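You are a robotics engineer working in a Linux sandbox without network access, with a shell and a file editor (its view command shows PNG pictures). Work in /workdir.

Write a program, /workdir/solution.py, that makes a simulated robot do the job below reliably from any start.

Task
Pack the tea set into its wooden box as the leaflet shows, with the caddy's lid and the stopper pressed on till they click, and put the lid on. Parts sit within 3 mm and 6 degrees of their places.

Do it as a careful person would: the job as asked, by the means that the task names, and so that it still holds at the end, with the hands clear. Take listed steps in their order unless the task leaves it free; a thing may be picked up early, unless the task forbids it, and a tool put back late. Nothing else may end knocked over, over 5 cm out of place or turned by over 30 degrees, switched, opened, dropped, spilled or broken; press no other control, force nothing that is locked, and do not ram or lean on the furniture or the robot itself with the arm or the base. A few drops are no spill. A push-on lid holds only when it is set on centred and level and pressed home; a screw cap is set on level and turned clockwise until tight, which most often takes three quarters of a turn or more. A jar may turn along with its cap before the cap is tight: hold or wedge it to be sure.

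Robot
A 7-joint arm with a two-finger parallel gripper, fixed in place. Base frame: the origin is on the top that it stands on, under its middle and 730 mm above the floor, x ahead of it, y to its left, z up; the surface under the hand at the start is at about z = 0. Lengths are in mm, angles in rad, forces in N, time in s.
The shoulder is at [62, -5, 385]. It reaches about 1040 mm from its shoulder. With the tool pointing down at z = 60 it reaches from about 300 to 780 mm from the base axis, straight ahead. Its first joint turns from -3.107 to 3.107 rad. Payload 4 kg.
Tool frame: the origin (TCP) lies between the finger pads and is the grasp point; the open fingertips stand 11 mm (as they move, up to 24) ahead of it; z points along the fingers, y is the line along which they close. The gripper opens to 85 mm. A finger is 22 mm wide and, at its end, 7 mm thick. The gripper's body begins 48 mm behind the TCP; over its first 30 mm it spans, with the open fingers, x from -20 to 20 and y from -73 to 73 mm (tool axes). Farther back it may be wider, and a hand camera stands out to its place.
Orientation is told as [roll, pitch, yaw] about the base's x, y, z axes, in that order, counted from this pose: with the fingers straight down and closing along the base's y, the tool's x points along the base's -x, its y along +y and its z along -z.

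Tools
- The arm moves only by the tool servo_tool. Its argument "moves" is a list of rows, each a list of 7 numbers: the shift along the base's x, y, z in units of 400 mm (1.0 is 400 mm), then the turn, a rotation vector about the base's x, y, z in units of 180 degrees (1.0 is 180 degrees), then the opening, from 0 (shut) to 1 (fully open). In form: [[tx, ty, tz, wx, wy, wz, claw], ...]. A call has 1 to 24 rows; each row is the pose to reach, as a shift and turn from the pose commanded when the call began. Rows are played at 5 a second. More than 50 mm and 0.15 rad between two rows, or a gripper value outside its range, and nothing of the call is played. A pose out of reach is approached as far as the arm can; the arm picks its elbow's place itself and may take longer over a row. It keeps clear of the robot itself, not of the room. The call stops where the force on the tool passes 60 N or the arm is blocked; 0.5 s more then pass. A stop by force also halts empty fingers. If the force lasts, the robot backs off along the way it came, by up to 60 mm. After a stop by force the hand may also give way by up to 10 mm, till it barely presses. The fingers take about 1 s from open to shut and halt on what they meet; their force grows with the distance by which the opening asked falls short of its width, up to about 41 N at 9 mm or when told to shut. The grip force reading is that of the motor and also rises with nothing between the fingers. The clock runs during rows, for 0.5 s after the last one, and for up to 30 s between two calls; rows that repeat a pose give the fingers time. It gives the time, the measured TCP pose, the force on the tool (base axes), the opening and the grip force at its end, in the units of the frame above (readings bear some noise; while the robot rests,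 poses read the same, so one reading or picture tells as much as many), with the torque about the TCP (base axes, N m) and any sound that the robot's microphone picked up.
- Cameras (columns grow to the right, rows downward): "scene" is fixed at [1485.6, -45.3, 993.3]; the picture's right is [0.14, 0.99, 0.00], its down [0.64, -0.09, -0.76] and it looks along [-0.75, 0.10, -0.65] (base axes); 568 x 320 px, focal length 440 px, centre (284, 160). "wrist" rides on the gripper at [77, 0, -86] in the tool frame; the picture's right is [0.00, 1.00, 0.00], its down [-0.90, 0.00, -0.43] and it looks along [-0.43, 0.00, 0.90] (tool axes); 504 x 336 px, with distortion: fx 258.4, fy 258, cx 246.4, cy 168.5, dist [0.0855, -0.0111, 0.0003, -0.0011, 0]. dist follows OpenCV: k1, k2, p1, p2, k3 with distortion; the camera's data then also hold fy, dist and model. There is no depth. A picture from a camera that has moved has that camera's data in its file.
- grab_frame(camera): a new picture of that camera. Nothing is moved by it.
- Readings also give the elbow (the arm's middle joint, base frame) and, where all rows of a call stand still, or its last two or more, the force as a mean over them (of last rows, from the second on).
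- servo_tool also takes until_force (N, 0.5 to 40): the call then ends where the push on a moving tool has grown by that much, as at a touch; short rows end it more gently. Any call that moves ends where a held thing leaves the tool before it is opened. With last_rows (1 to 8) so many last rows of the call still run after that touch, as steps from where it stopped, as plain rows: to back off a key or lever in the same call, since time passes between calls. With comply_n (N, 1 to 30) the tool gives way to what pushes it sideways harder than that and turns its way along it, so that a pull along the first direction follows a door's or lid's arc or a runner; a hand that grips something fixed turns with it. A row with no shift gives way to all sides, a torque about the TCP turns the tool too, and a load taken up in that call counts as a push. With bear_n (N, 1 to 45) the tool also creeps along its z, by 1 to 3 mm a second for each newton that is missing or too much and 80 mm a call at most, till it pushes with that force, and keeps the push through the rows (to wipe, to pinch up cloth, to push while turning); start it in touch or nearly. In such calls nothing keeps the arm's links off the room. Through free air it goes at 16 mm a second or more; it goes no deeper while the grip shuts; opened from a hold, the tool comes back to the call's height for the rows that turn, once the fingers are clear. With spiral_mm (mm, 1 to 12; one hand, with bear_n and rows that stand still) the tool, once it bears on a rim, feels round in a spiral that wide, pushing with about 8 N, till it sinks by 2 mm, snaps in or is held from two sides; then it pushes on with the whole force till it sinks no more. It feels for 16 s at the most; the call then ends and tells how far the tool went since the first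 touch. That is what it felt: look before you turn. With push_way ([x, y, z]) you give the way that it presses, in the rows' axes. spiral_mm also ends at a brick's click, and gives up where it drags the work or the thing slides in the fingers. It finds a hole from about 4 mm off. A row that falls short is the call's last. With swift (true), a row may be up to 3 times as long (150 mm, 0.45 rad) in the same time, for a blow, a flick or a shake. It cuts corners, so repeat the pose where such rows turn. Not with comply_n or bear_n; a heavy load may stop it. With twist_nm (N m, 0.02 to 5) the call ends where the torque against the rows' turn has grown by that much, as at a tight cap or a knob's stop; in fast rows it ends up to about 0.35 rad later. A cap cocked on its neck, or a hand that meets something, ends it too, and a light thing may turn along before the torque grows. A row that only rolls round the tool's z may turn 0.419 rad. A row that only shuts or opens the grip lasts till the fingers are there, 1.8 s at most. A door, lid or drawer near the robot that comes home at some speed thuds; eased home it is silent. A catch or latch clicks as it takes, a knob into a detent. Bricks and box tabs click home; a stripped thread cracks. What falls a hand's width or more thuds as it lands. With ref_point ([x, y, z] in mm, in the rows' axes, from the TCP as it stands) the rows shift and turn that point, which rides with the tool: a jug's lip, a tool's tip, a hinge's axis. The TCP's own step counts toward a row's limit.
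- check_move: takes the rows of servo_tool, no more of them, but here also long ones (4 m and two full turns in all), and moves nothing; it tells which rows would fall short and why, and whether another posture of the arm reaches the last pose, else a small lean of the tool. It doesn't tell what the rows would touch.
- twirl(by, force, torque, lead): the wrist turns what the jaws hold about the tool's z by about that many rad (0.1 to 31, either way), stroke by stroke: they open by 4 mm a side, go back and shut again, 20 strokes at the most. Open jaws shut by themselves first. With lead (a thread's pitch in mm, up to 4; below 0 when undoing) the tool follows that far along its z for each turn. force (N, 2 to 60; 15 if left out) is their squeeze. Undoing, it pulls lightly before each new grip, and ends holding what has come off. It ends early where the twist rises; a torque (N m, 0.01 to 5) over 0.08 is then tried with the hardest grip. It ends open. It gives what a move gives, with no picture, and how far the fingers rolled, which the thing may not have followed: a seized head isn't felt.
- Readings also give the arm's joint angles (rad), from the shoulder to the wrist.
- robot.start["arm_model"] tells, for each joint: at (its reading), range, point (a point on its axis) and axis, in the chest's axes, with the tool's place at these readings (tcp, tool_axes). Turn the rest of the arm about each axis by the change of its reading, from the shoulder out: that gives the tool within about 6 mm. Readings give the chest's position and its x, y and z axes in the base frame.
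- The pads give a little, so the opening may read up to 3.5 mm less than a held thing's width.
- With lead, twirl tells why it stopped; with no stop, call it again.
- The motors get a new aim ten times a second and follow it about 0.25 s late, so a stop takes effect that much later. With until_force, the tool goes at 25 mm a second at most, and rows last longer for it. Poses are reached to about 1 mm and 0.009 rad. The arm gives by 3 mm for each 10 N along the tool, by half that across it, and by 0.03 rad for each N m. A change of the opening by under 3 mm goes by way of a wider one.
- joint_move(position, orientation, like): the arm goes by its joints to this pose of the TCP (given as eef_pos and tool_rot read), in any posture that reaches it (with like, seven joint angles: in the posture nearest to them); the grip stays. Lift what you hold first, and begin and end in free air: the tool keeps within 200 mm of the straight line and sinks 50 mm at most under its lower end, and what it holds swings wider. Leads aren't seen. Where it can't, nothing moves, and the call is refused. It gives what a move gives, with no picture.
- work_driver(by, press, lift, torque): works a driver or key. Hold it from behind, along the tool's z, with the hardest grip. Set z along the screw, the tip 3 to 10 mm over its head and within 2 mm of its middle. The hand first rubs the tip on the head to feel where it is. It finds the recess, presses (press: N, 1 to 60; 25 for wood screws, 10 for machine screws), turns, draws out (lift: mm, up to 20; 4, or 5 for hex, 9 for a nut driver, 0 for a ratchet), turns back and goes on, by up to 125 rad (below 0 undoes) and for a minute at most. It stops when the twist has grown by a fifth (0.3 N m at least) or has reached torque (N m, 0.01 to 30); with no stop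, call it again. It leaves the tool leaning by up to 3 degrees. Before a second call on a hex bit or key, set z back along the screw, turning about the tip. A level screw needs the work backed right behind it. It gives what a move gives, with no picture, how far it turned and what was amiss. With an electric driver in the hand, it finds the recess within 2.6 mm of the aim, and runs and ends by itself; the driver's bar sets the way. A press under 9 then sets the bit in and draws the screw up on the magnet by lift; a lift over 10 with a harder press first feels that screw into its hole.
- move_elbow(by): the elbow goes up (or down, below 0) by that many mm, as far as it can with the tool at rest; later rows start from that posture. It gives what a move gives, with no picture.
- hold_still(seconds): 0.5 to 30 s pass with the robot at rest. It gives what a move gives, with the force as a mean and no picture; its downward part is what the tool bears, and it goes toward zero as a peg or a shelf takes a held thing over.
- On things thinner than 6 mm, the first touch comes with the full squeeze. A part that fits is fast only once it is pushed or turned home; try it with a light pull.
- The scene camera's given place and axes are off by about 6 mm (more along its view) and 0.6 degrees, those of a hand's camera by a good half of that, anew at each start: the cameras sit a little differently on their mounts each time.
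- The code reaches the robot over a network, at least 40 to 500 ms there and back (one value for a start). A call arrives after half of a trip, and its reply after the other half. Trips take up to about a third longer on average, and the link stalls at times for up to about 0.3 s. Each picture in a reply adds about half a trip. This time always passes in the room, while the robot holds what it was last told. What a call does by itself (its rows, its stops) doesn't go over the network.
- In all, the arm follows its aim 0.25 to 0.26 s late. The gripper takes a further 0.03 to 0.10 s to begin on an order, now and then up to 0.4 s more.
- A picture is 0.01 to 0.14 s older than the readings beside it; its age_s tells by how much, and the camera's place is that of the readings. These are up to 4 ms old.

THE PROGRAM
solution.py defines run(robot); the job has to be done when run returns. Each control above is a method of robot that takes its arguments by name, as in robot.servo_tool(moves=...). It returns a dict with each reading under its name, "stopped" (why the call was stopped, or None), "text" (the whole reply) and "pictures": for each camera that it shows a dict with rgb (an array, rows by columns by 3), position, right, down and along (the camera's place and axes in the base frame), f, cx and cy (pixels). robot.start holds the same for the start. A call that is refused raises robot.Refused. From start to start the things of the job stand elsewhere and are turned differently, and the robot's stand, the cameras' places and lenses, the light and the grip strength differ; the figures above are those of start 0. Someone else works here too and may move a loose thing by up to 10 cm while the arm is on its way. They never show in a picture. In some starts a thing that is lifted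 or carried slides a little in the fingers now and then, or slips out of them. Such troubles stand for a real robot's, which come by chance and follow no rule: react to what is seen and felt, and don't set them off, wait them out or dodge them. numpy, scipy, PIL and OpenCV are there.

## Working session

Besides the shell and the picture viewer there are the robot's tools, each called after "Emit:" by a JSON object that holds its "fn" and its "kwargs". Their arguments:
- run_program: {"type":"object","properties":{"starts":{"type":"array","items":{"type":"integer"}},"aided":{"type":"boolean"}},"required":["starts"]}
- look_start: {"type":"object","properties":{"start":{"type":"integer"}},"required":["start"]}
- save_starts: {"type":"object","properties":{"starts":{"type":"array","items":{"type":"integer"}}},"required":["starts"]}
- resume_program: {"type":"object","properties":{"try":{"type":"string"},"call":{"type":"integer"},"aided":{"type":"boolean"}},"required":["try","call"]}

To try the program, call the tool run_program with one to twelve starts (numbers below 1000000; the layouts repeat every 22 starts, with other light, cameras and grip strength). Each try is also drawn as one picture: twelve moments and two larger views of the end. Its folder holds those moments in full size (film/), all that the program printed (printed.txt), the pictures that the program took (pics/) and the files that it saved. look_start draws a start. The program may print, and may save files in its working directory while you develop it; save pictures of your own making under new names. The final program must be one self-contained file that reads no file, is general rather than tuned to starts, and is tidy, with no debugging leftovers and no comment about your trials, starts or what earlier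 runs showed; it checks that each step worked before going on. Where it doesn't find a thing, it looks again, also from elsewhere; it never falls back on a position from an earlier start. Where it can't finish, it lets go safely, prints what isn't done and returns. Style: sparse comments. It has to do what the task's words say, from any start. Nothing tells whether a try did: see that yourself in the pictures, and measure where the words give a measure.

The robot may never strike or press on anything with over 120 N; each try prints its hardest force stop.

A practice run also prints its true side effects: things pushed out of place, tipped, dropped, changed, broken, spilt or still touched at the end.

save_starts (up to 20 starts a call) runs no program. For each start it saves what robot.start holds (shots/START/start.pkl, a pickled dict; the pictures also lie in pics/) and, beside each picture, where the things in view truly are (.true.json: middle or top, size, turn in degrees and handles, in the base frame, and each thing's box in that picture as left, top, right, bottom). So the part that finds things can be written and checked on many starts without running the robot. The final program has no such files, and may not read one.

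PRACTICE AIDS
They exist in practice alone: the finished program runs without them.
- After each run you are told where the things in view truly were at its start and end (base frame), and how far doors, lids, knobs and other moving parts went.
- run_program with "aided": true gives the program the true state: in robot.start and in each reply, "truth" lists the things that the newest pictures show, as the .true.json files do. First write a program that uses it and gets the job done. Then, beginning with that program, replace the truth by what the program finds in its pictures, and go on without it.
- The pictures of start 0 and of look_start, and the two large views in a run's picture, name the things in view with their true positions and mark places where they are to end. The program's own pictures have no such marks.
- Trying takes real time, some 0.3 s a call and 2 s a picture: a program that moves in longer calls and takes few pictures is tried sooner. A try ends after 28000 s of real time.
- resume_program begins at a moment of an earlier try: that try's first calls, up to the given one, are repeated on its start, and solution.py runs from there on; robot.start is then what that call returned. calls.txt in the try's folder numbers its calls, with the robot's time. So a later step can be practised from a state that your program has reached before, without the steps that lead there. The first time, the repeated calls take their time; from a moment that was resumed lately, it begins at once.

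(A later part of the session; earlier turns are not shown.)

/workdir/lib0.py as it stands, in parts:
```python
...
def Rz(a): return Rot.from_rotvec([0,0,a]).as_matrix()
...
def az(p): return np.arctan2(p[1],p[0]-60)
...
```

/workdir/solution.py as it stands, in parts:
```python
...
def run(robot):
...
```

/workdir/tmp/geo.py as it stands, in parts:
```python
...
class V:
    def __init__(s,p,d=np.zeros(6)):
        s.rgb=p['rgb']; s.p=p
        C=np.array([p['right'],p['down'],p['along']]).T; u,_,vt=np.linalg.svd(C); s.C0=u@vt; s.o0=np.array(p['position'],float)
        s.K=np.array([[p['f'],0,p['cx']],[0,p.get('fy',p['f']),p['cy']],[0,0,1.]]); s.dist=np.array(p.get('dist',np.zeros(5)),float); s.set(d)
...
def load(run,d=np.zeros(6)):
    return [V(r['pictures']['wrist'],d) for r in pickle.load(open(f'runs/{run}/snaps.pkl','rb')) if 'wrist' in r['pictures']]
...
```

View /workdir/tmp/m.png

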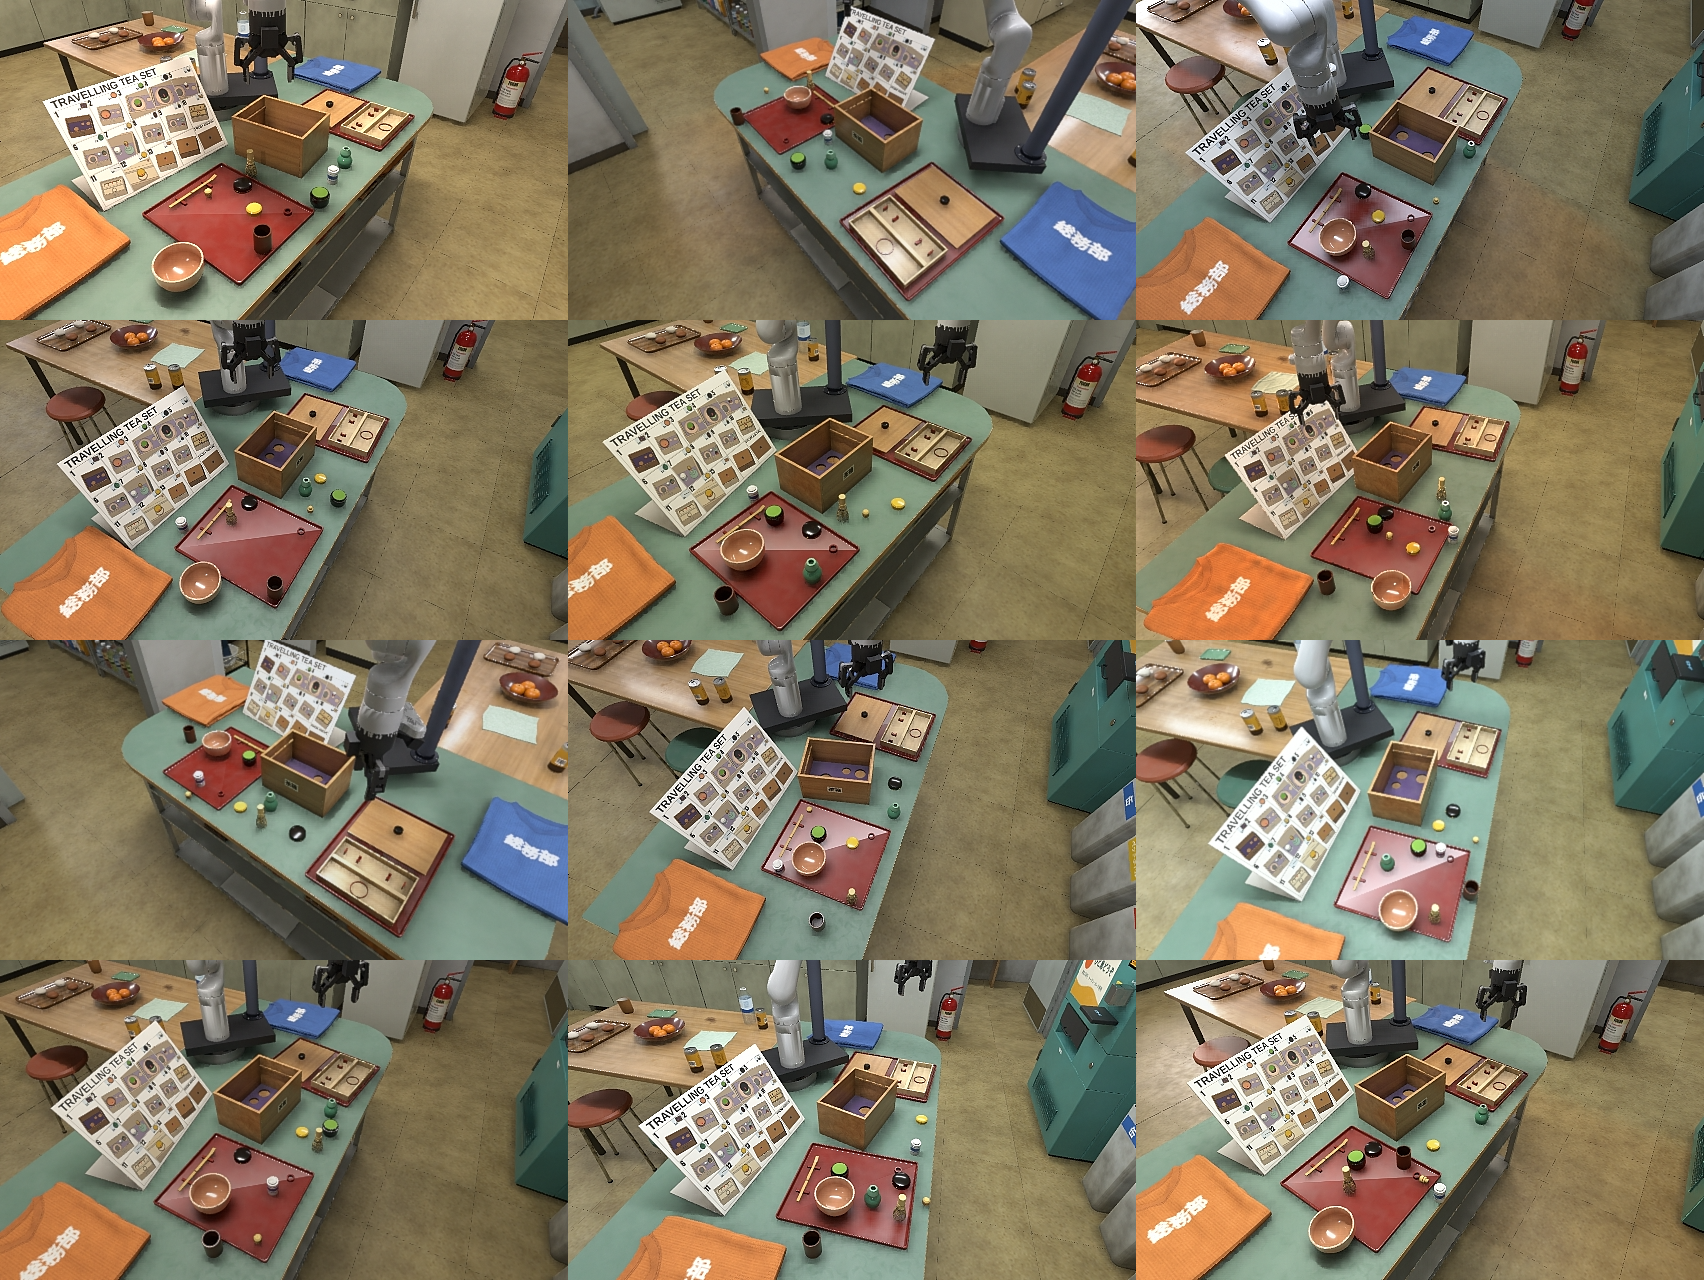

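```bash
cd /workdir
mkdir -p src; cat > src/a_base.py <<'E'
"""Packs the travelling tea set into its box, step by step as its leaflet shows.

All things are found by fitting their known outlines to the hand camera's pictures.
Poses are 4 x 4 matrices in the base frame; a part's origin is the middle of its foot.
"""
import cv2
import numpy as np
from scipy.spatial.transform import Rotation

PI = np.pi
UP = np.array([0.0, 0.0, 1.0])
RED_TRAY_FLOOR = 4.0


class Trouble(Exception):
    """A step did not work out this time."""


# ---------------------------------------------------------------- geometry

def shift(x=0.0, y=0.0, z=0.0):
    pose = np.eye(4)
    pose[:3, 3] = x, y, z
    return pose


def turn(x=0.0, y=0.0, z=0.0):
    pose = np.eye(4)
    pose[:3, :3] = cv2.Rodrigues(np.array([x, y, z], float))[0]
    return pose


def inverse(pose):
    return np.linalg.inv(pose)


def apply(pose, points):
    return points @ pose[:3, :3].T + pose[:3, 3]


def rotvec(matrix):
    return Rotation.from_matrix(matrix[:3, :3]).as_rotvec()


def norm(vectors):
    return np.linalg.norm(vectors, axis=-1)


def unit(vectors):
    return vectors / (norm(vectors)[..., None] + 1e-12)


def wrap(angle):
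    return (angle + PI) % (2 * PI) - PI


def yaw_of(pose):
    return np.arctan2(-pose[0, 1], pose[1, 1])


def lean_of(pose):
    return np.arccos(np.clip(pose[2, 2], -1, 1))


def raised(pose, height):
    return shift(z=height) @ pose


def nudged(pose, step):
    """The pose shifted by step[:3] and turned about its own origin by step[3:]."""
    result = turn(*step[3:6]) @ pose
    result[:3, 3] = pose[:3, 3] + step[:3]
    return result


def step_between(start, end):
    return np.r_[end[:3, 3] - start[:3, 3], rotvec(end[:3, :3] @ start[:3, :3].T)]


def segment(a, b, spacing=12.0):
    """Points along an edge, each as position and direction."""
    a, b = np.array(a, float), np.array(b, float)
    count = max(2, int(norm(b - a) / spacing))
    along = (np.arange(count)[:, None] + 0.5) / count
    return np.c_[a + along * (b - a), np.tile(unit(b - a), (count, 1))]


def circle(radius, z, x=0.0, y=0.0, count=32):
    angle = np.arange(count) * 2 * PI / count
    cos, sin, zero = np.cos(angle), np.sin(angle), np.zeros(count)
    return np.c_[x + radius * cos, y + radius * sin, z + zero, -sin, cos, zero]


def rectangle(a, b, z, spacing=12.0):
    corners = [(-a, -b, z), (a, -b, z), (a, b, z), (-a, b, z)]
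    return np.vstack([segment(corners[i - 1], corners[i], spacing) for i in range(4)])


def faces(edges, eye):
    """Which points of an anticlockwise level outline have their outer side toward the eye."""
    return (eye[0] - edges[:, 0]) * edges[:, 4] - (eye[1] - edges[:, 1]) * edges[:, 3] > 0


def block_distance(points, low, high):
    low, high = np.array(low, float), np.array(high, float)
    beyond = np.abs(points - (low + high) / 2) - (high - low) / 2
    return norm(np.maximum(beyond, 0)) + np.minimum(beyond.max(-1), 0)


def block_points(low, high, spacing):
    axes = [np.linspace(a, b, max(2, int(np.ceil((b - a) / spacing)) + 1)) for a, b in zip(low, high)]
    points = np.stack(np.meshgrid(*axes), -1).reshape(-1, 3)
    return points[block_distance(points, low, high) > -1e-6]


E
cat > src/b_shapes.py <<'E'
# ---------------------------------------------------------------- the things

class Round:
    """A turned part. Its outline is given as (radius, height) from the foot up."""
    spins = True

    def __init__(self, name, outline, rings=(), hollow=None):
        self.name = name
        self.outline = np.array(outline, float)
        self.rings = rings
        self.hollow = hollow
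        self.radius, self.height = self.outline.max(0)
        closed = np.vstack([(0, 0), self.outline, (0, self.height)])
        self.run = unit(np.diff(closed, axis=0))
        self.normal = np.c_[self.run[:, 1], -self.run[:, 0]]
        self.circles = [circle(r, z, count=int(np.clip(1.5 * r, 20, 48))) for r, z in self.outline]
        heights = np.linspace(0, self.height, int(self.height / 8) + 2)
        self.points = np.vstack([circle(self.radius_at(z), z, count=16)[:, :3] for z in heights])

    def radius_at(self, z):
        return np.interp(z, self.outline[:, 1], self.outline[:, 0], left=0, right=0)

    def hides(self, points, eye):
        steps = np.arange(1.5, self.height + 2 * self.radius, 2.0)
        ray = points[:, None] + steps[None, :, None] * unit(eye - points)[:, None]
        return (norm(ray[..., :2]) < self.radius_at(ray[..., 2]) - 0.3).any(1)

    def edges(self, eye):
        found = []
        for i, (ring, (radius, z)) in enumerate(zip(self.circles, self.outline)):
            sight = np.c_[ring[:, :2] @ eye[:2] / radius - radius, np.full(len(ring), eye[2] - z)]
            found.append(ring[(sight @ self.normal[i] > 0) != (sight @ self.normal[i + 1] > 0)])
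        away, bearing = norm(eye[:2]) + 1e-6, np.arctan2(eye[1], eye[0])
        for i, (low, high) in enumerate(zip(self.outline, self.outline[1:]), 1):
            (out, up), (dr, dz) = self.normal[i], self.run[i]
            cos = (out * low[0] - up * (eye[2] - low[1])) / (out * away + 1e-9)
            if abs(cos) < 1:
                count = max(1, int(norm(high - low) * away / norm(eye) / 3))
                r, z = (low + (np.arange(count)[:, None] + 0.5) / count * (high - low)).T
                for angle in bearing + np.arccos(cos) * np.array([-1, 1]):
                    c, s = np.cos(angle), np.sin(angle)
                    found.append(np.c_[r * c, r * s, z, np.tile((dr * c, dr * s, dz), (count, 1))])
        found += [circle(r, z, count=int(np.clip(1.5 * r, 16, 48))) for r, z in self.rings]
        found = np.vstack(found)
        return found[~self.hides(found[:, :3], eye)]

    def distance(self, points):
        r, z = norm(points[..., :2]), points[..., 2]
        level = np.clip(z, 0, self.height)
        side, end = r - self.radius_at(level), np.abs(z - level)
        if self.hollow is not None:
            inner = np.interp(level, *np.array(self.hollow).T[::-1], left=-50)
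            side = np.maximum(side, inner - r)
        return np.where(end > 0, np.hypot(np.maximum(side, 0), end), side)


class Joinery:
    """A thing made of blocks, each given by two opposite corners."""
    spins = False
    blocks = ()

    def __init__(self):
        self.points = np.vstack([block_points(low, high, 20) for low, high in self.blocks])
        self.radius = norm(self.points[:, :2]).max()
        self.height = self.points[:, 2].max()

    def distance(self, points):
        return np.min([block_distance(points, low, high) for low, high in self.blocks], axis=0)


class Box(Joinery):
    """The name plate is on the -y side."""
    name = "box"
    RIM, LEDGE, LINING, FLOOR = 134.0, 99.5, 14.5, 8.5
    WELLS = {"bowl": (-51, 0, 22.8), "napkin tube": (21, 44, 15.9),
             "gourd": (74, 38, 20.3), "whisk tube": (74, -38, 21.9)}
    blocks = [((-120, -85, 0), (120, 85, LINING)),
              ((-120, -85, 0), (-112, 85, RIM)), ((112, -85, 0), (120, 85, RIM)),
              ((-120, -85, 0), (120, -77, RIM)), ((-120, 77, 0), (120, 85, RIM)),
              ((-112, -77, 90), (-107, 77, LEDGE)), ((107, -77, 90), (112, 77, LEDGE))]

    def hides(self, points, eye):
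        rise = (self.RIM - points[:, 2]) / (eye[2] - points[:, 2])
        crossing = points + rise[:, None] * (eye - points)
        inside = (np.abs(points[:, :2]) < (113, 78)).all(1) & (rise > 0)
        return inside & (np.abs(crossing[:, :2]) > (108, 74)).any(1)

    def edges(self, eye):
        found = [rectangle(119.8, 84.7, self.RIM), rectangle(112, 77, self.RIM)]
        for x, y, radius in self.WELLS.values():
            mouth, foot = (circle(radius, z, x, y, 20) for z in (self.LINING + 0.7, self.FLOOR + 0.5))
            found += [mouth[faces(mouth, eye)], foot[~faces(foot, eye)]]
        found = np.vstack(found)
        return found[~self.hides(found[:, :3], eye)]


class InnerTray(Joinery):
    """The ring for the incense case is on the -y side, the rests for the scoop on the +y side."""
    name = "inner tray"
    RING, RESTS, FLOOR, NOTCH = -39.0, 38.0, 3.0, 10.0
    blocks = [((-111, -76, 0), (111, 76, FLOOR)), ((-111, -6, 0), (111, 6, 25)),
              ((-111, -76, 0), (-107, 76, 25)), ((107, -76, 0), (111, 76, 25)),
              ((-111, -76, 0), (111, -72, 25)), ((-111, 72, 0), (111, 76, 25)),
              ((-49, 27, 0), (-41, 49, 15)), ((41, 27, 0), (49, 49, 15))]

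    def edges(self, eye):
        outer, inner = rectangle(110.6, 75.6, 25), rectangle(106.8, 71.8, 25)
        bar = np.vstack([segment((-100, -5.6, 24.7), (100, -5.6, 24.7)),
                         segment((100, 5.6, 24.7), (-100, 5.6, 24.7))])
        rings = [circle(radius, 5.3, y=self.RING, count=24) for radius in (20.9, 24.1)]
        return np.vstack([outer, inner, bar] + rings)


class BoxLid(Joinery):
    name = "box lid"
    PLUG, TOP = 5.0, 13.0
    blocks = [((-120, -85, PLUG), (120, 85, TOP)), ((-111, -76, 0), (111, 76, PLUG)),
              ((-12, -12, TOP), (12, 12, 33))]
    knob = Round("knob", [(13.8, 0), (13.8, 16), (11, 20)])

    def edges(self, eye):
        top, under = rectangle(119.3, 84.3, self.TOP), rectangle(119.3, 84.3, self.PLUG + 1.2)
        knob = self.knob.edges(eye - self.TOP * UP) + (0, 0, self.TOP, 0, 0, 0)
        return np.vstack([top[~faces(top, eye)], under[faces(under, eye)], knob])


class Scoop(Joinery):
    """The upturned tip is at +x."""
    name = "scoop"
    blocks = [((-81, -4, 0), (62, 4, 3)), ((62, -5, 0), (82, 5, 9))]

    def edges(self, eye):
        found = [segment((-81, -4, 2), (-81, 4, 2), 2), segment((82, -5, 7.5), (82, 5, 7.5), 2)]
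        found += [segment((x, -3.5, 3), (x, 3.5, 3), 2) for x in (-10.5, -7.5)]
        for side in (-1, 1):
            z = 0.5 if side * eye[1] > 4 else 2.7
            found += [segment((-80, 4 * side, z), (60, 4 * side, z), 6),
                      segment((63, 5 * side, z), (81, 5 * side, z + 5.5), 5)]
        return np.vstack(found)


class Leaflet(Joinery):
    """A card on a strut; it faces -y."""
    name = "leaflet"
    blocks = [((-212, -97 + 22 * i, 0), (212, 97, 44.5 * (i + 1))) for i in range(6)]


BOX, TRAY, LID, SCOOP, LEAFLET = Box(), InnerTray(), BoxLid(), Scoop(), Leaflet()
BOWL = Round("bowl", [(22, 0), (22, 6), (33, 10), (43, 20), (48, 32), (50, 46), (50.3, 62)],
             rings=[(47, 62)], hollow=[(20, 11), (32, 15), (40, 23), (45, 34), (46.5, 46), (47, 62)])
CADDY = Round("caddy", [(20, 0), (25, 10), (26, 20), (26, 31), (23.5, 31.5), (23.5, 40), (21, 42)],
              rings=[(20.5, 42)])
CADDY_LID = Round("caddy lid", [(26.5, 0), (26.5, 10), (24, 15), (14, 19), (4, 20)])
NAPKIN = Round("napkin tube", [(15, 0), (15, 45.6), (12, 45.7), (12, 50), (5, 52)],
               rings=[(15.05, 18), (15.05, 34)])
GOURD = Round("gourd", [(19.5, 0), (19.5, 7), (22.5, 16), (22, 24), (17, 33), (11, 39), (16, 48),
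                        (14, 54), (10.5, 58), (10.5, 63)], rings=[(6.2, 63)])
STOPPER = Round("stopper", [(5.5, 0), (5.5, 6.9), (9.5, 7), (9.5, 20), (6, 25)], rings=[(9.6, 12.5)])
TUBE = Round("whisk tube", [(21, 0), (21, 58)], rings=[(18, 58)], hollow=[(18, 3), (18, 58)])
WHISK = Round("whisk", [(14, 0), (16.5, 8), (16, 20), (9, 47), (9, 85)])
INCENSE = Round("incense case", [(20, 0), (20, 12.5), (17.3, 15), (8, 17)])


E
cat > src/c_view.py <<'E'
# ---------------------------------------------------------------- the hand

MOUNT = shift(76.8, 0, -86.5) @ turn(y=np.radians(-25.5)) @ turn(z=PI / 2)
FULL_OPENING = 85.0


def tip_ahead(width):
    """How far the fingertips stand ahead of the TCP; they swing on 57.5 mm links."""
    return np.sqrt(57.5 ** 2 - (width / 2 - 5.7) ** 2) - 33.0


def finger_parts(width):
    """One finger as convex pieces, each a cloud of points in the tool frame."""
    pad, tip = width / 2, tip_ahead(width)
    swing = np.arcsin(37 / 57.5) - np.arcsin((pad - 5.7) / 57.5) - 0.119
    knuckle = (30.6 + 31.7 * np.cos(swing), -83.5 + 31.7 * np.sin(swing))
    inner, outer = (pad + 7.5, tip - 44.5), (pad + 25.5, tip - 51)

    def link(a, b, half_width, radius):
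        rod = np.array([(0, *a), (0, *b)])
        rod = rod[0] + np.linspace(0, 1, 5)[:, None] * (rod[1] - rod[0])
        ring = circle(radius, 0, count=6)[:, [2, 0, 1]]
        return np.vstack([(rod[:, None] + ring + (x, 0, 0)).reshape(-1, 3) for x in (-half_width, half_width)])

    return [block_points((-11, pad, tip - 37.5), (11, pad + 7, tip), 7.5),
            link((pad + 7.5, tip - 21), inner, 7.5, 6), link((pad + 8, tip - 33), outer, 7.5, 6),
            link(outer, knuckle, 13.5, 6), link(inner, (13.2, -77.5), 19.5, 6)]


def hand_points(width):
    finger = np.vstack(finger_parts(width))
    body = [block_points((-20, -43, -95), (20, 43, -62), 20), block_points((35, -18, -118), (98, 18, -76), 20),
            block_points((30, -48, -175), (78, 48, -135), 25)]
    body += [circle(45, z, count=12)[:, :3] for z in (-110, -140, -170, -200)]
    body += [circle(55, z, count=10)[:, :3] for z in (-240, -280, -320, -360)]
    return np.vstack([finger, finger * (1, -1, 1)] + body)


# ---------------------------------------------------------------- pictures

class View:
    """A picture with its camera. `error` is how the camera sits off its given place."""

    def __init__(self, picture, width=None, error=np.eye(4)):
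        self.image = cv2.GaussianBlur(picture["rgb"].astype(np.float32), (0, 0), 0.6)
        self.size = np.array(self.image.shape[1::-1])
        self.focal = np.array([picture["f"], picture.get("fy", picture["f"])])
        self.centre = np.array([picture["cx"], picture["cy"]])
        self.dist = np.array(picture.get("dist", np.zeros(5)), float)
        self.given = shift(*picture["position"])
        axes = np.column_stack([picture["right"], picture["down"], picture["along"]])
        self.given[:3, :3] = Rotation.from_matrix(axes).as_matrix()
        self.tool = self.given @ inverse(MOUNT)
        self.width = width
        self.correct(error)

    def correct(self, error):
        self.pose = self.given @ error
        self.eye = self.pose[:3, 3]
        self.clear = np.zeros(self.image.shape[:2], np.uint8)
        self.clear[4:-4, 4:-4] = 1
        if self.width is not None:
            for piece in finger_parts(self.width):
                for side in (-1, 1):
                    self.cover(apply(self.tool, piece * (1, side, 1)))

    def cover(self, points):
        """Marks what a convex thing hides."""
        local = (points - self.eye) @ self.pose[:3, :3]
        local[:, 2] = np.maximum(local[:, 2], 10)
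        hull = cv2.convexHull(np.round(self.pixels(local)).astype(np.int32))
        cv2.fillConvexPoly(self.clear, hull, 0)
        cv2.polylines(self.clear, [hull], True, 0, 7)

    def pixels(self, local):
        depth = np.maximum(local[..., 2], 1e-3)
        x, y = np.clip(local[..., 0] / depth, -1.8, 1.8), np.clip(local[..., 1] / depth, -1.8, 1.8)
        k1, k2, p1, p2, k3 = self.dist
        r2 = x * x + y * y
        gain = 1 + r2 * (k1 + r2 * (k2 + r2 * k3))
        return self.centre + self.focal * np.stack([x * gain + 2 * p1 * x * y + p2 * (r2 + 2 * x * x),
                                                    y * gain + 2 * p2 * x * y + p1 * (r2 + 2 * y * y)], -1)

    def project(self, points):
        return self.pixels((points - self.eye) @ self.pose[:3, :3])

    def sample(self, pixels, image=None, how=cv2.INTER_LINEAR):
        image = self.image if image is None else image
        return cv2.remap(image, pixels.astype(np.float32), None, how)

    def shows(self, pixels):
        column, row = np.moveaxis(np.clip(np.round(pixels), 0, self.size - 1).astype(int), -1, 0)
        return self.clear[row, column] > 0

    def outline(self, shape, pose):
        """The shape's edge points in view, with their pixels and the edges' normals there."""
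        edges = shape.edges(apply(inverse(pose), self.eye))
        points = apply(pose, edges[:, :3])
        pixels = self.project(points)
        along = unit(self.project(points + 0.2 * edges[:, 3:] @ pose[:3, :3].T) - pixels)
        seen = self.shows(pixels)
        return points[seen], pixels[seen], along[seen, ::-1] * (1, -1)

    def nearest_edges(self, pixels, normals, reach):
        """For each pixel, how far along its normal the picture's edge lies, and how strong it is."""
        steps = np.arange(-reach - 1, reach + 1.01, 0.5)
        line = pixels[:, None] + steps[None, :, None] * normals[:, None]
        sideways = (normals[:, ::-1] * (1, -1))[:, None]
        colour = sum(np.sqrt(self.sample(line + k * sideways) + 10) for k in (-1, 0, 1)) / 3
        slope, steps = norm(colour[:, 2:] - colour[:, :-2]), steps[1:-1]
        peak = (slope[:, 1:-1] >= slope[:, :-2]) & (slope[:, 1:-1] > slope[:, 2:])
        rows = np.arange(len(pixels))
        best = np.argmax(peak * slope[:, 1:-1] * np.exp(-0.7 * (steps[1:-1] / reach) ** 2), 1) + 1
        before, top, after = slope[rows, best - 1], slope[rows, best], slope[rows, best + 1]
        between = 0.25 * (before - after) / np.minimum(before - 2 * top + after, -1e-6)
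        return steps[best] + np.clip(between, -0.5, 0.5), top * peak[rows, best - 1]


def edge_evidence(view, shape, pose, reach):
    """Offsets of the picture's edges from the shape's, their weights, and how motion changes them."""
    points, pixels, normals = view.outline(shape, pose)
    if not len(points):
        return points, np.zeros(0), np.zeros(0), np.zeros((0, 3))
    offsets, strength = view.nearest_edges(pixels, normals, reach)
    gradient = np.stack([((view.project(points + 0.1 * axis) - pixels) * normals).sum(1) * 10
                         for axis in np.eye(3)], 1)
    return points, offsets, np.clip((strength - 0.1) / 0.5, 0, 1), gradient


def robust_solve(jacobian, offsets, weights, scale, slack, moved):
    """Least squares that discounts outliers and keeps moved + step within about slack."""
    step = np.zeros(len(slack))
    for _ in range(5):
        w = weights / (1 + ((offsets - jacobian @ step) / scale) ** 2) / 1.5
        step = np.linalg.solve((jacobian.T * w) @ jacobian + np.diag(slack ** -2.0),
                               (jacobian.T * w) @ offsets - moved / slack ** 2)
    return step


def fit(views, shape, pose, slack, axes=np.eye(4), reaches=(5, 3.5, 2.5, 1.5, 1.5)):
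    """Refines a pose. Slack is its uncertainty along and about the given axes.

    Also gives the share of the outline that the pictures bear out.
    """
    slack, moved = np.array(slack, float), np.zeros(6)
    basis = np.kron(np.eye(2), axes[:3, :3])
    for reach in reaches:
        evidence = [edge_evidence(view, shape, pose, reach) for view in views]
        points, offsets, weights, gradient = (np.concatenate(column) for column in zip(*evidence))
        if len(points) < 8:
            return pose, 0.0
        jacobian = np.c_[gradient, np.cross(points - pose[:3, 3], gradient)] @ basis
        step = robust_solve(jacobian, offsets, weights, 0.3 * reach, slack, moved)
        pose, moved = nudged(pose, basis @ step), moved + step
    return pose, float(np.mean(np.sqrt(weights) * (np.abs(offsets - jacobian @ step) < 1)))


def calibrate(views, box):
    """Finds the box's pose together with the error of the camera's mount."""
    slack = np.array([20, 20, 0.2, 1e-4, 1e-4, 0.2, 4, 4, 4, 0.01, 0.01, 0.01])
    error, moved = inverse(views[0].given) @ views[0].pose, np.zeros(12)
    for reach in (9, 7, 5, 3.5, 2.5, 1.5, 1.5, 1.5):
        rows = []
        for view in views:
            points, offsets, weights, gradient = edge_evidence(view, BOX, box, reach)
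            axes = view.pose[:3, :3]
            rows.append(np.c_[offsets, weights, gradient, np.cross(points - box[:3, 3], gradient),
                              -gradient @ axes, -np.cross(points - view.eye, gradient) @ axes])
        rows = np.vstack(rows)
        step = robust_solve(rows[:, 2:], rows[:, 0], rows[:, 1], 0.3 * reach, slack, moved)
        box, error, moved = nudged(box, step), error @ nudged(np.eye(4), step[6:]), moved + step
        for view in views:
            view.correct(error)
    return box, error, float(np.mean((rows[:, 1] > 0) & (np.abs(rows[:, 0]) < 1)))


E
cat > tmp/dv.py <<'E'
import sys,glob,pickle,json,os
exec(''.join(open(f).read() for f in sorted(glob.glob('/workdir/src/[a-y]_*.py'))))
np.set_printoptions(precision=2,suppress=True,linewidth=160)
def P(x,y,z=0,yaw=0): return shift(x,y,z)@turn(z=np.radians(yaw))
def crop(v,shape,pose,size=300,label='',pad=12,box=None):
    pts,px,n=v.outline(shape,pose); allp=v.project(apply(pose,shape.points))
    c=(allp.min(0)+allp.max(0))/2; h=min((allp.max(0)-allp.min(0)).max()/2+pad,260); k=size/(2*h)
    M=np.array([[k,0,size/2-k*c[0]],[0,k,size/2-k*c[1]]])
    im=cv2.warpAffine(v.image*(.6+.4*v.clear[...,None]).astype(np.float32),M,(size,size),flags=cv2.INTER_CUBIC).clip(0,255).astype(np.uint8)
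    for p in px: cv2.circle(im,tuple(np.round((k*p+M[:,2])*8).astype(int)),8,(255,0,255),-1,cv2.LINE_AA,3)
    cv2.putText(im,label,(3,14),0,.45,(255,255,0),1,cv2.LINE_AA); return im
def tile(ims,cols,f='/workdir/tmp/m.png'):
    ims=list(ims)
    while len(ims)%cols: ims.append(ims[0]*0)
    cv2.imwrite(f,np.vstack([np.hstack(ims[i:i+cols]) for i in range(0,len(ims),cols)])[...,::-1])
def desc(p): return f"{p[:3,3]} yaw {np.degrees(yaw_of(p)):.2f} axis {np.degrees(p[:2,2])}"
E
cat > tmp/t1.py <<'E'
exec(open('/workdir/tmp/dv.py').read())
L=pickle.load(open('runs/006_start0/snaps.pkl','rb'))
Vs=[View(r['pictures']['wrist'],85.) for r in L if 'wrist' in r['pictures']]
for sub in (range(7),(0,2,4),(0,3,5),(1,2,6)):
    for v in Vs: v.correct(np.eye(4))
    box,err,q=calibrate([Vs[i] for i in sub],P(390,98,0,-61)); print(desc(box),err[:3,3],np.degrees(rotvec(err)),q)
d=np.load('tmp/d0.npy'); err=nudged(np.eye(4),d)
for v in Vs: v.correct(err)
O=[(INCENSE,501,291,0,[15,1,2,16]),(NAPKIN,607,173,0,[16,2,18]),(STOPPER,772,76,0,[17,19,20]),(CADDY_LID,682,62,4,[18,2,17]),(GOURD,696,-45,4,[19,20,23,22]),(CADDY,578,-80,4,[22,25,26,23,24]),(TUBE,734,-238,0,[21,22,23]),(WHISK,767,-9,4,[19,20,3]),(BOWL,656,-136,4,[22,23,24])]
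ims=[]
for s,x,y,z,idx in O:
    p,q=fit([Vs[i] for i in idx],s,P(x,y,z),[3,3,.01,1e-4,1e-4,1e-4]); print(s.name,desc(p),round(q,2))
    ims+=[crop(Vs[i],s,p,label=f'{s.name} {i}') for i in idx[:2]]
for s,p0,idx in ((SCOOP,P(539,-161,12,135),[25,26,23]),(LID,P(131,298,4,130),[13,12,14]),(TRAY,P(275,420,4,130),[7,10,8])):
    p,q=fit([Vs[i] for i in idx],s,p0,[3,3,3,.01,.01,.1]); print(s.name,desc(p),round(q,2))
    ims+=[crop(Vs[i],s,p,label=f'{s.name} {i}') for i in idx[:2]]
tile(ims,6)
E
python3 tmp/t1.py
```

```text
[387.58 100.09   0.04] yaw -60.30 axis [ 0. -0.] [-0.23 -2.42  2.89] [ 0.11  0.31 -0.13] 0.9927125506072875
[387.48 100.08   0.02] yaw -60.35 axis [ 0. -0.] [ 0.01 -2.12  2.82] [ 0.14  0.26 -0.06] 0.9960238568588469
[387.65 100.17   0.06] yaw -60.26 axis [ 0. -0.] [-0.37 -2.52  2.73] [ 0.08  0.32 -0.19] 0.9982046678635548
[387.55 100.04   0.03] yaw -60.24 axis [-0. -0.] [-0.17 -2.3   3.01] [ 0.14  0.31 -0.19] 0.9925093632958801
incense case [499.32 292.17   0.  ] yaw 0.00 axis [0. 0.] 0.65
napkin tube [606.19 173.05  -0.  ] yaw -0.00 axis [-0.  0.] 0.52
stopper [772.09  75.67   0.  ] yaw 0.00 axis [-0. -0.] 0.73
caddy lid [681.88  63.42   4.  ] yaw -0.00 axis [-0.  0.] 0.61
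gourd [695.2  -44.91   4.  ] yaw -0.00 axis [0. 0.] 0.73
caddy [577.39 -79.39   4.  ] yaw 0.00 axis [-0. -0.] 0.68
whisk tube [ 733.47 -238.65   -0.  ] yaw -0.00 axis [0. 0.] 0.57
whisk [766.3   -8.54   4.  ] yaw -0.00 axis [-0. -0.] 0.81
bowl [ 655.04 -136.2     4.  ] yaw -0.00 axis [-0.  0.] 0.75
scoop [ 539.11 -161.16   13.09] yaw 134.77 axis [-0.03  0.09] 0.78
box lid [130.49 298.49   3.8 ] yaw 130.18 axis [-0.03 -0.07] 0.92
inner tray [274.22 420.03   3.88] yaw 130.22 axis [ 0.03 -0.19] 0.95
```

View /workdir/tmp/m.png

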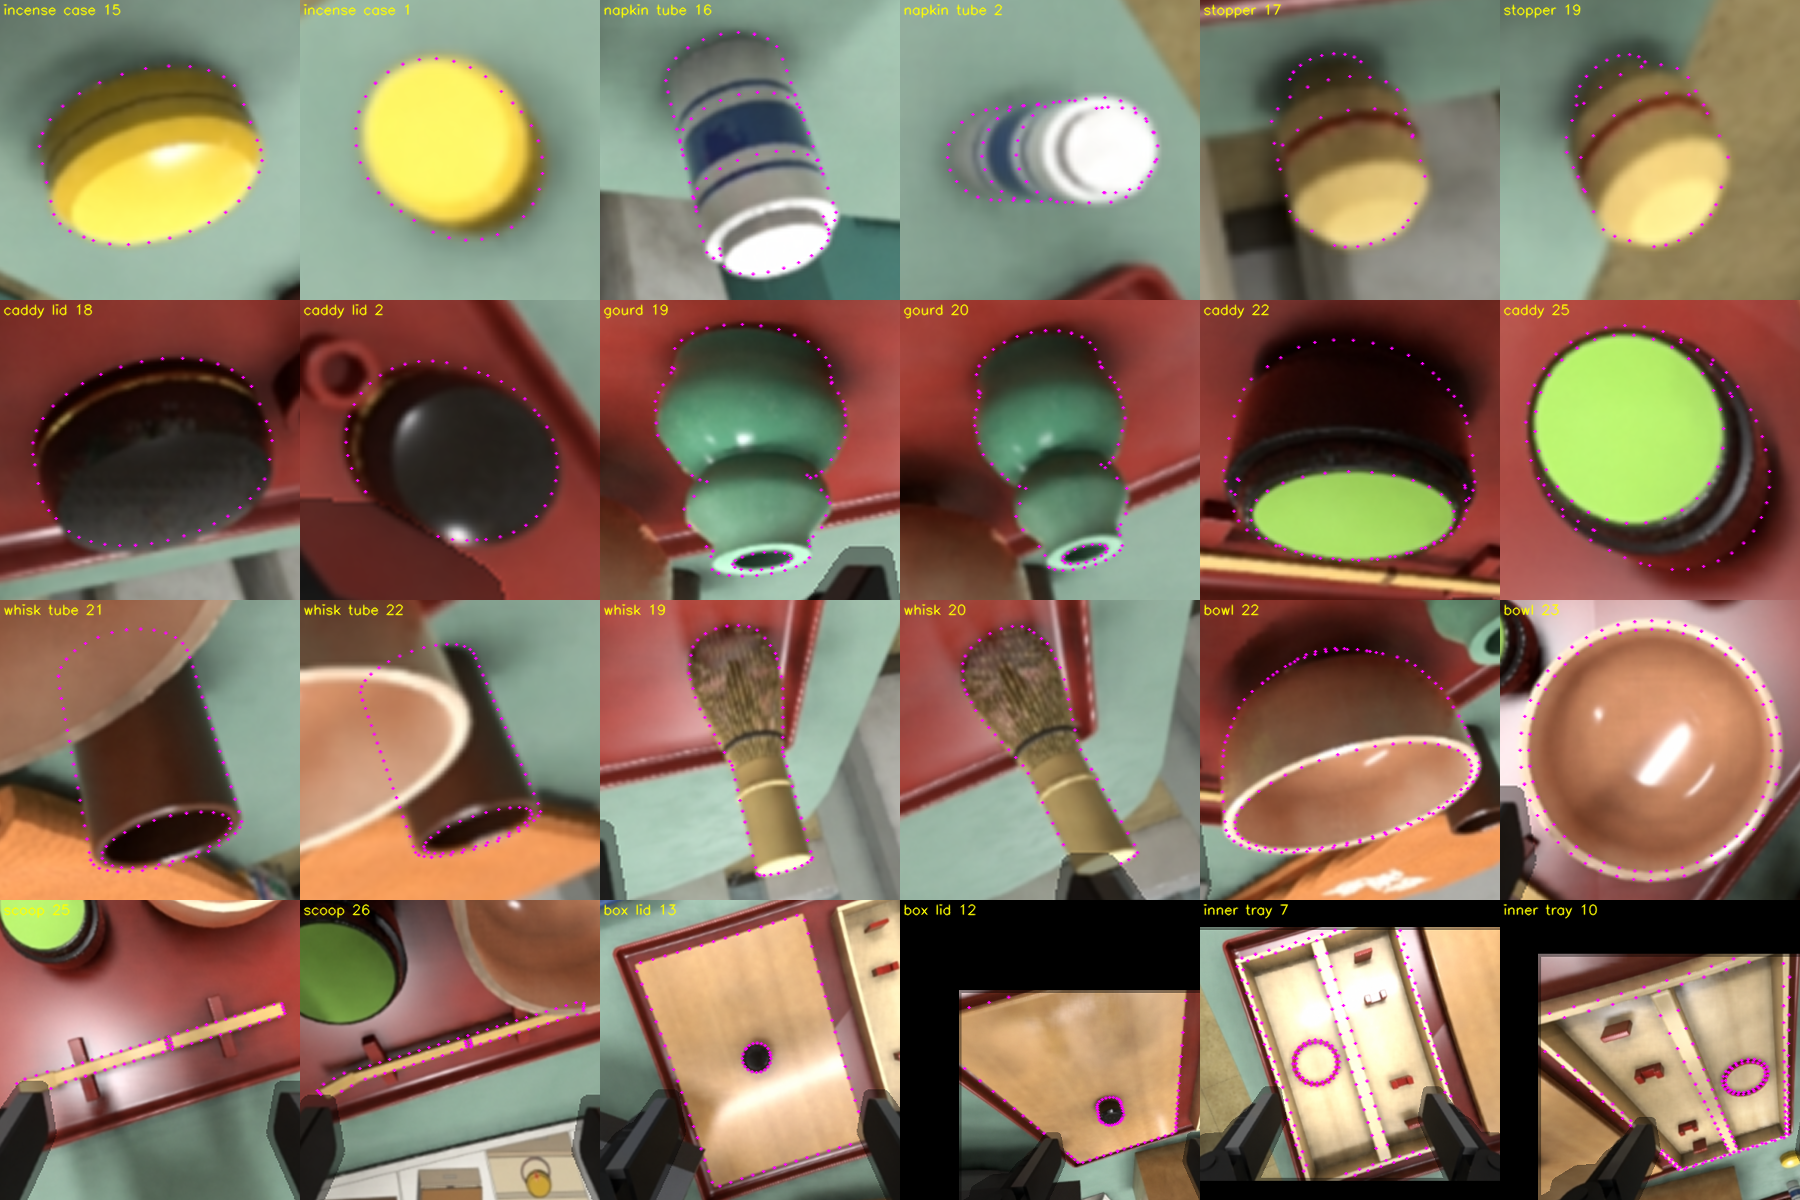

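```bash
cd /workdir; cat > tmp/t2.py <<'E'
exec(open('/workdir/tmp/dv.py').read())
L=pickle.load(open('runs/007_start0/snaps.pkl','rb'))
v=View(L[-1]['pictures']['scene'])
def hit(v,px,z):
    d=v.pose[:3,:3]@np.r_[(np.array(px)-v.centre)/v.focal,1]; return v.eye+d*(z-v.eye[2])/d[2]
for p in ((65,303),(412,288),(437,390),(80,422),(368,303),(203,385)): print(p,hit(v,(200+p[0]/4,p[1]/4),100))
L=pickle.load(open('runs/006_start0/snaps.pkl','rb'))
err=nudged(np.eye(4),np.load('tmp/d0.npy'))
Vs=[View(r['pictures']['wrist'],85.,err) for r in L if 'wrist' in r['pictures']]
L5=pickle.load(open('runs/005_start0/snaps.pkl','rb')); v5=View(L5[0]['pictures']['wrist'],85.,err)
def plane(v,T,w,h,res):
    a,b=np.meshgrid(np.arange(-w/2,w/2,res),np.arange(h/2,-h/2,-res))
    im=v.sample(v.project(apply(T,np.stack([a,b,0*a],-1)))).astype(np.uint8); ov=im.copy()
    for t in np.arange(-300,301,10):
        c=(0,255,255) if t%50==0 else (255,255,255); x=int(round((t+w/2)/res)); y=int(round((h/2-t)/res))
        cv2.line(ov,(x,0),(x,2000),c); cv2.line(ov,(0,y),(2000,y),c)
    return cv2.addWeighted(im,.8,ov,.2,0)
ims=[plane(Vs[25],P(631,-69,13,135)@shift(0,130),300,150,.5),plane(Vs[2],P(631,-69,11,135)@shift(80,-110),150,75,.25),plane(Vs[13],P(198,355,13,130)@shift(0,120),320,160,320/600)]
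im=v.image*0
im=Vs[15].image.astype(np.uint8).copy()
for pc in finger_parts(85.):
    for p in Vs[15].project(apply(Vs[15].tool,pc)): cv2.circle(im,tuple(np.round(p).astype(int)),1,(255,0,255),-1)
ims.append(cv2.resize(im[200:336,:272],(600,300)))
ims=[i[:300,:600] for i in ims]
tile(ims,2)
Tl=P(334,-286,0,126)
im=v5.image.astype(np.uint8).copy()
for p in v5.project(apply(Tl,np.vstack([segment((-210,-96.5,0),(210,-96.5,0)),segment((-210,37.5,265),(210,37.5,265)),segment((-210,-96.5,0),(-210,37.5,265)),segment((210,-96.5,0),(210,37.5,265))])[:,:3])): cv2.circle(im,tuple(np.round(p).astype(int)),1,(255,0,255),-1)
m=cv2.imread('tmp/m.png'); im=cv2.resize(im,(900,600))[...,::-1]; cv2.imwrite('tmp/m.png',np.hstack([m,im]))
E
python3 tmp/t2.py
```

```text
(65, 303) [-113.22 -100.41  100.  ]
(412, 288) [-95.18 252.59 100.  ]
(437, 390) [ 99.06 242.97 100.  ]
(80, 422) [107.62 -91.36 100.  ]
(368, 303) [-71.1  203.28 100.  ]
(203, 385) [ 60.07  25.51 100.  ]
```

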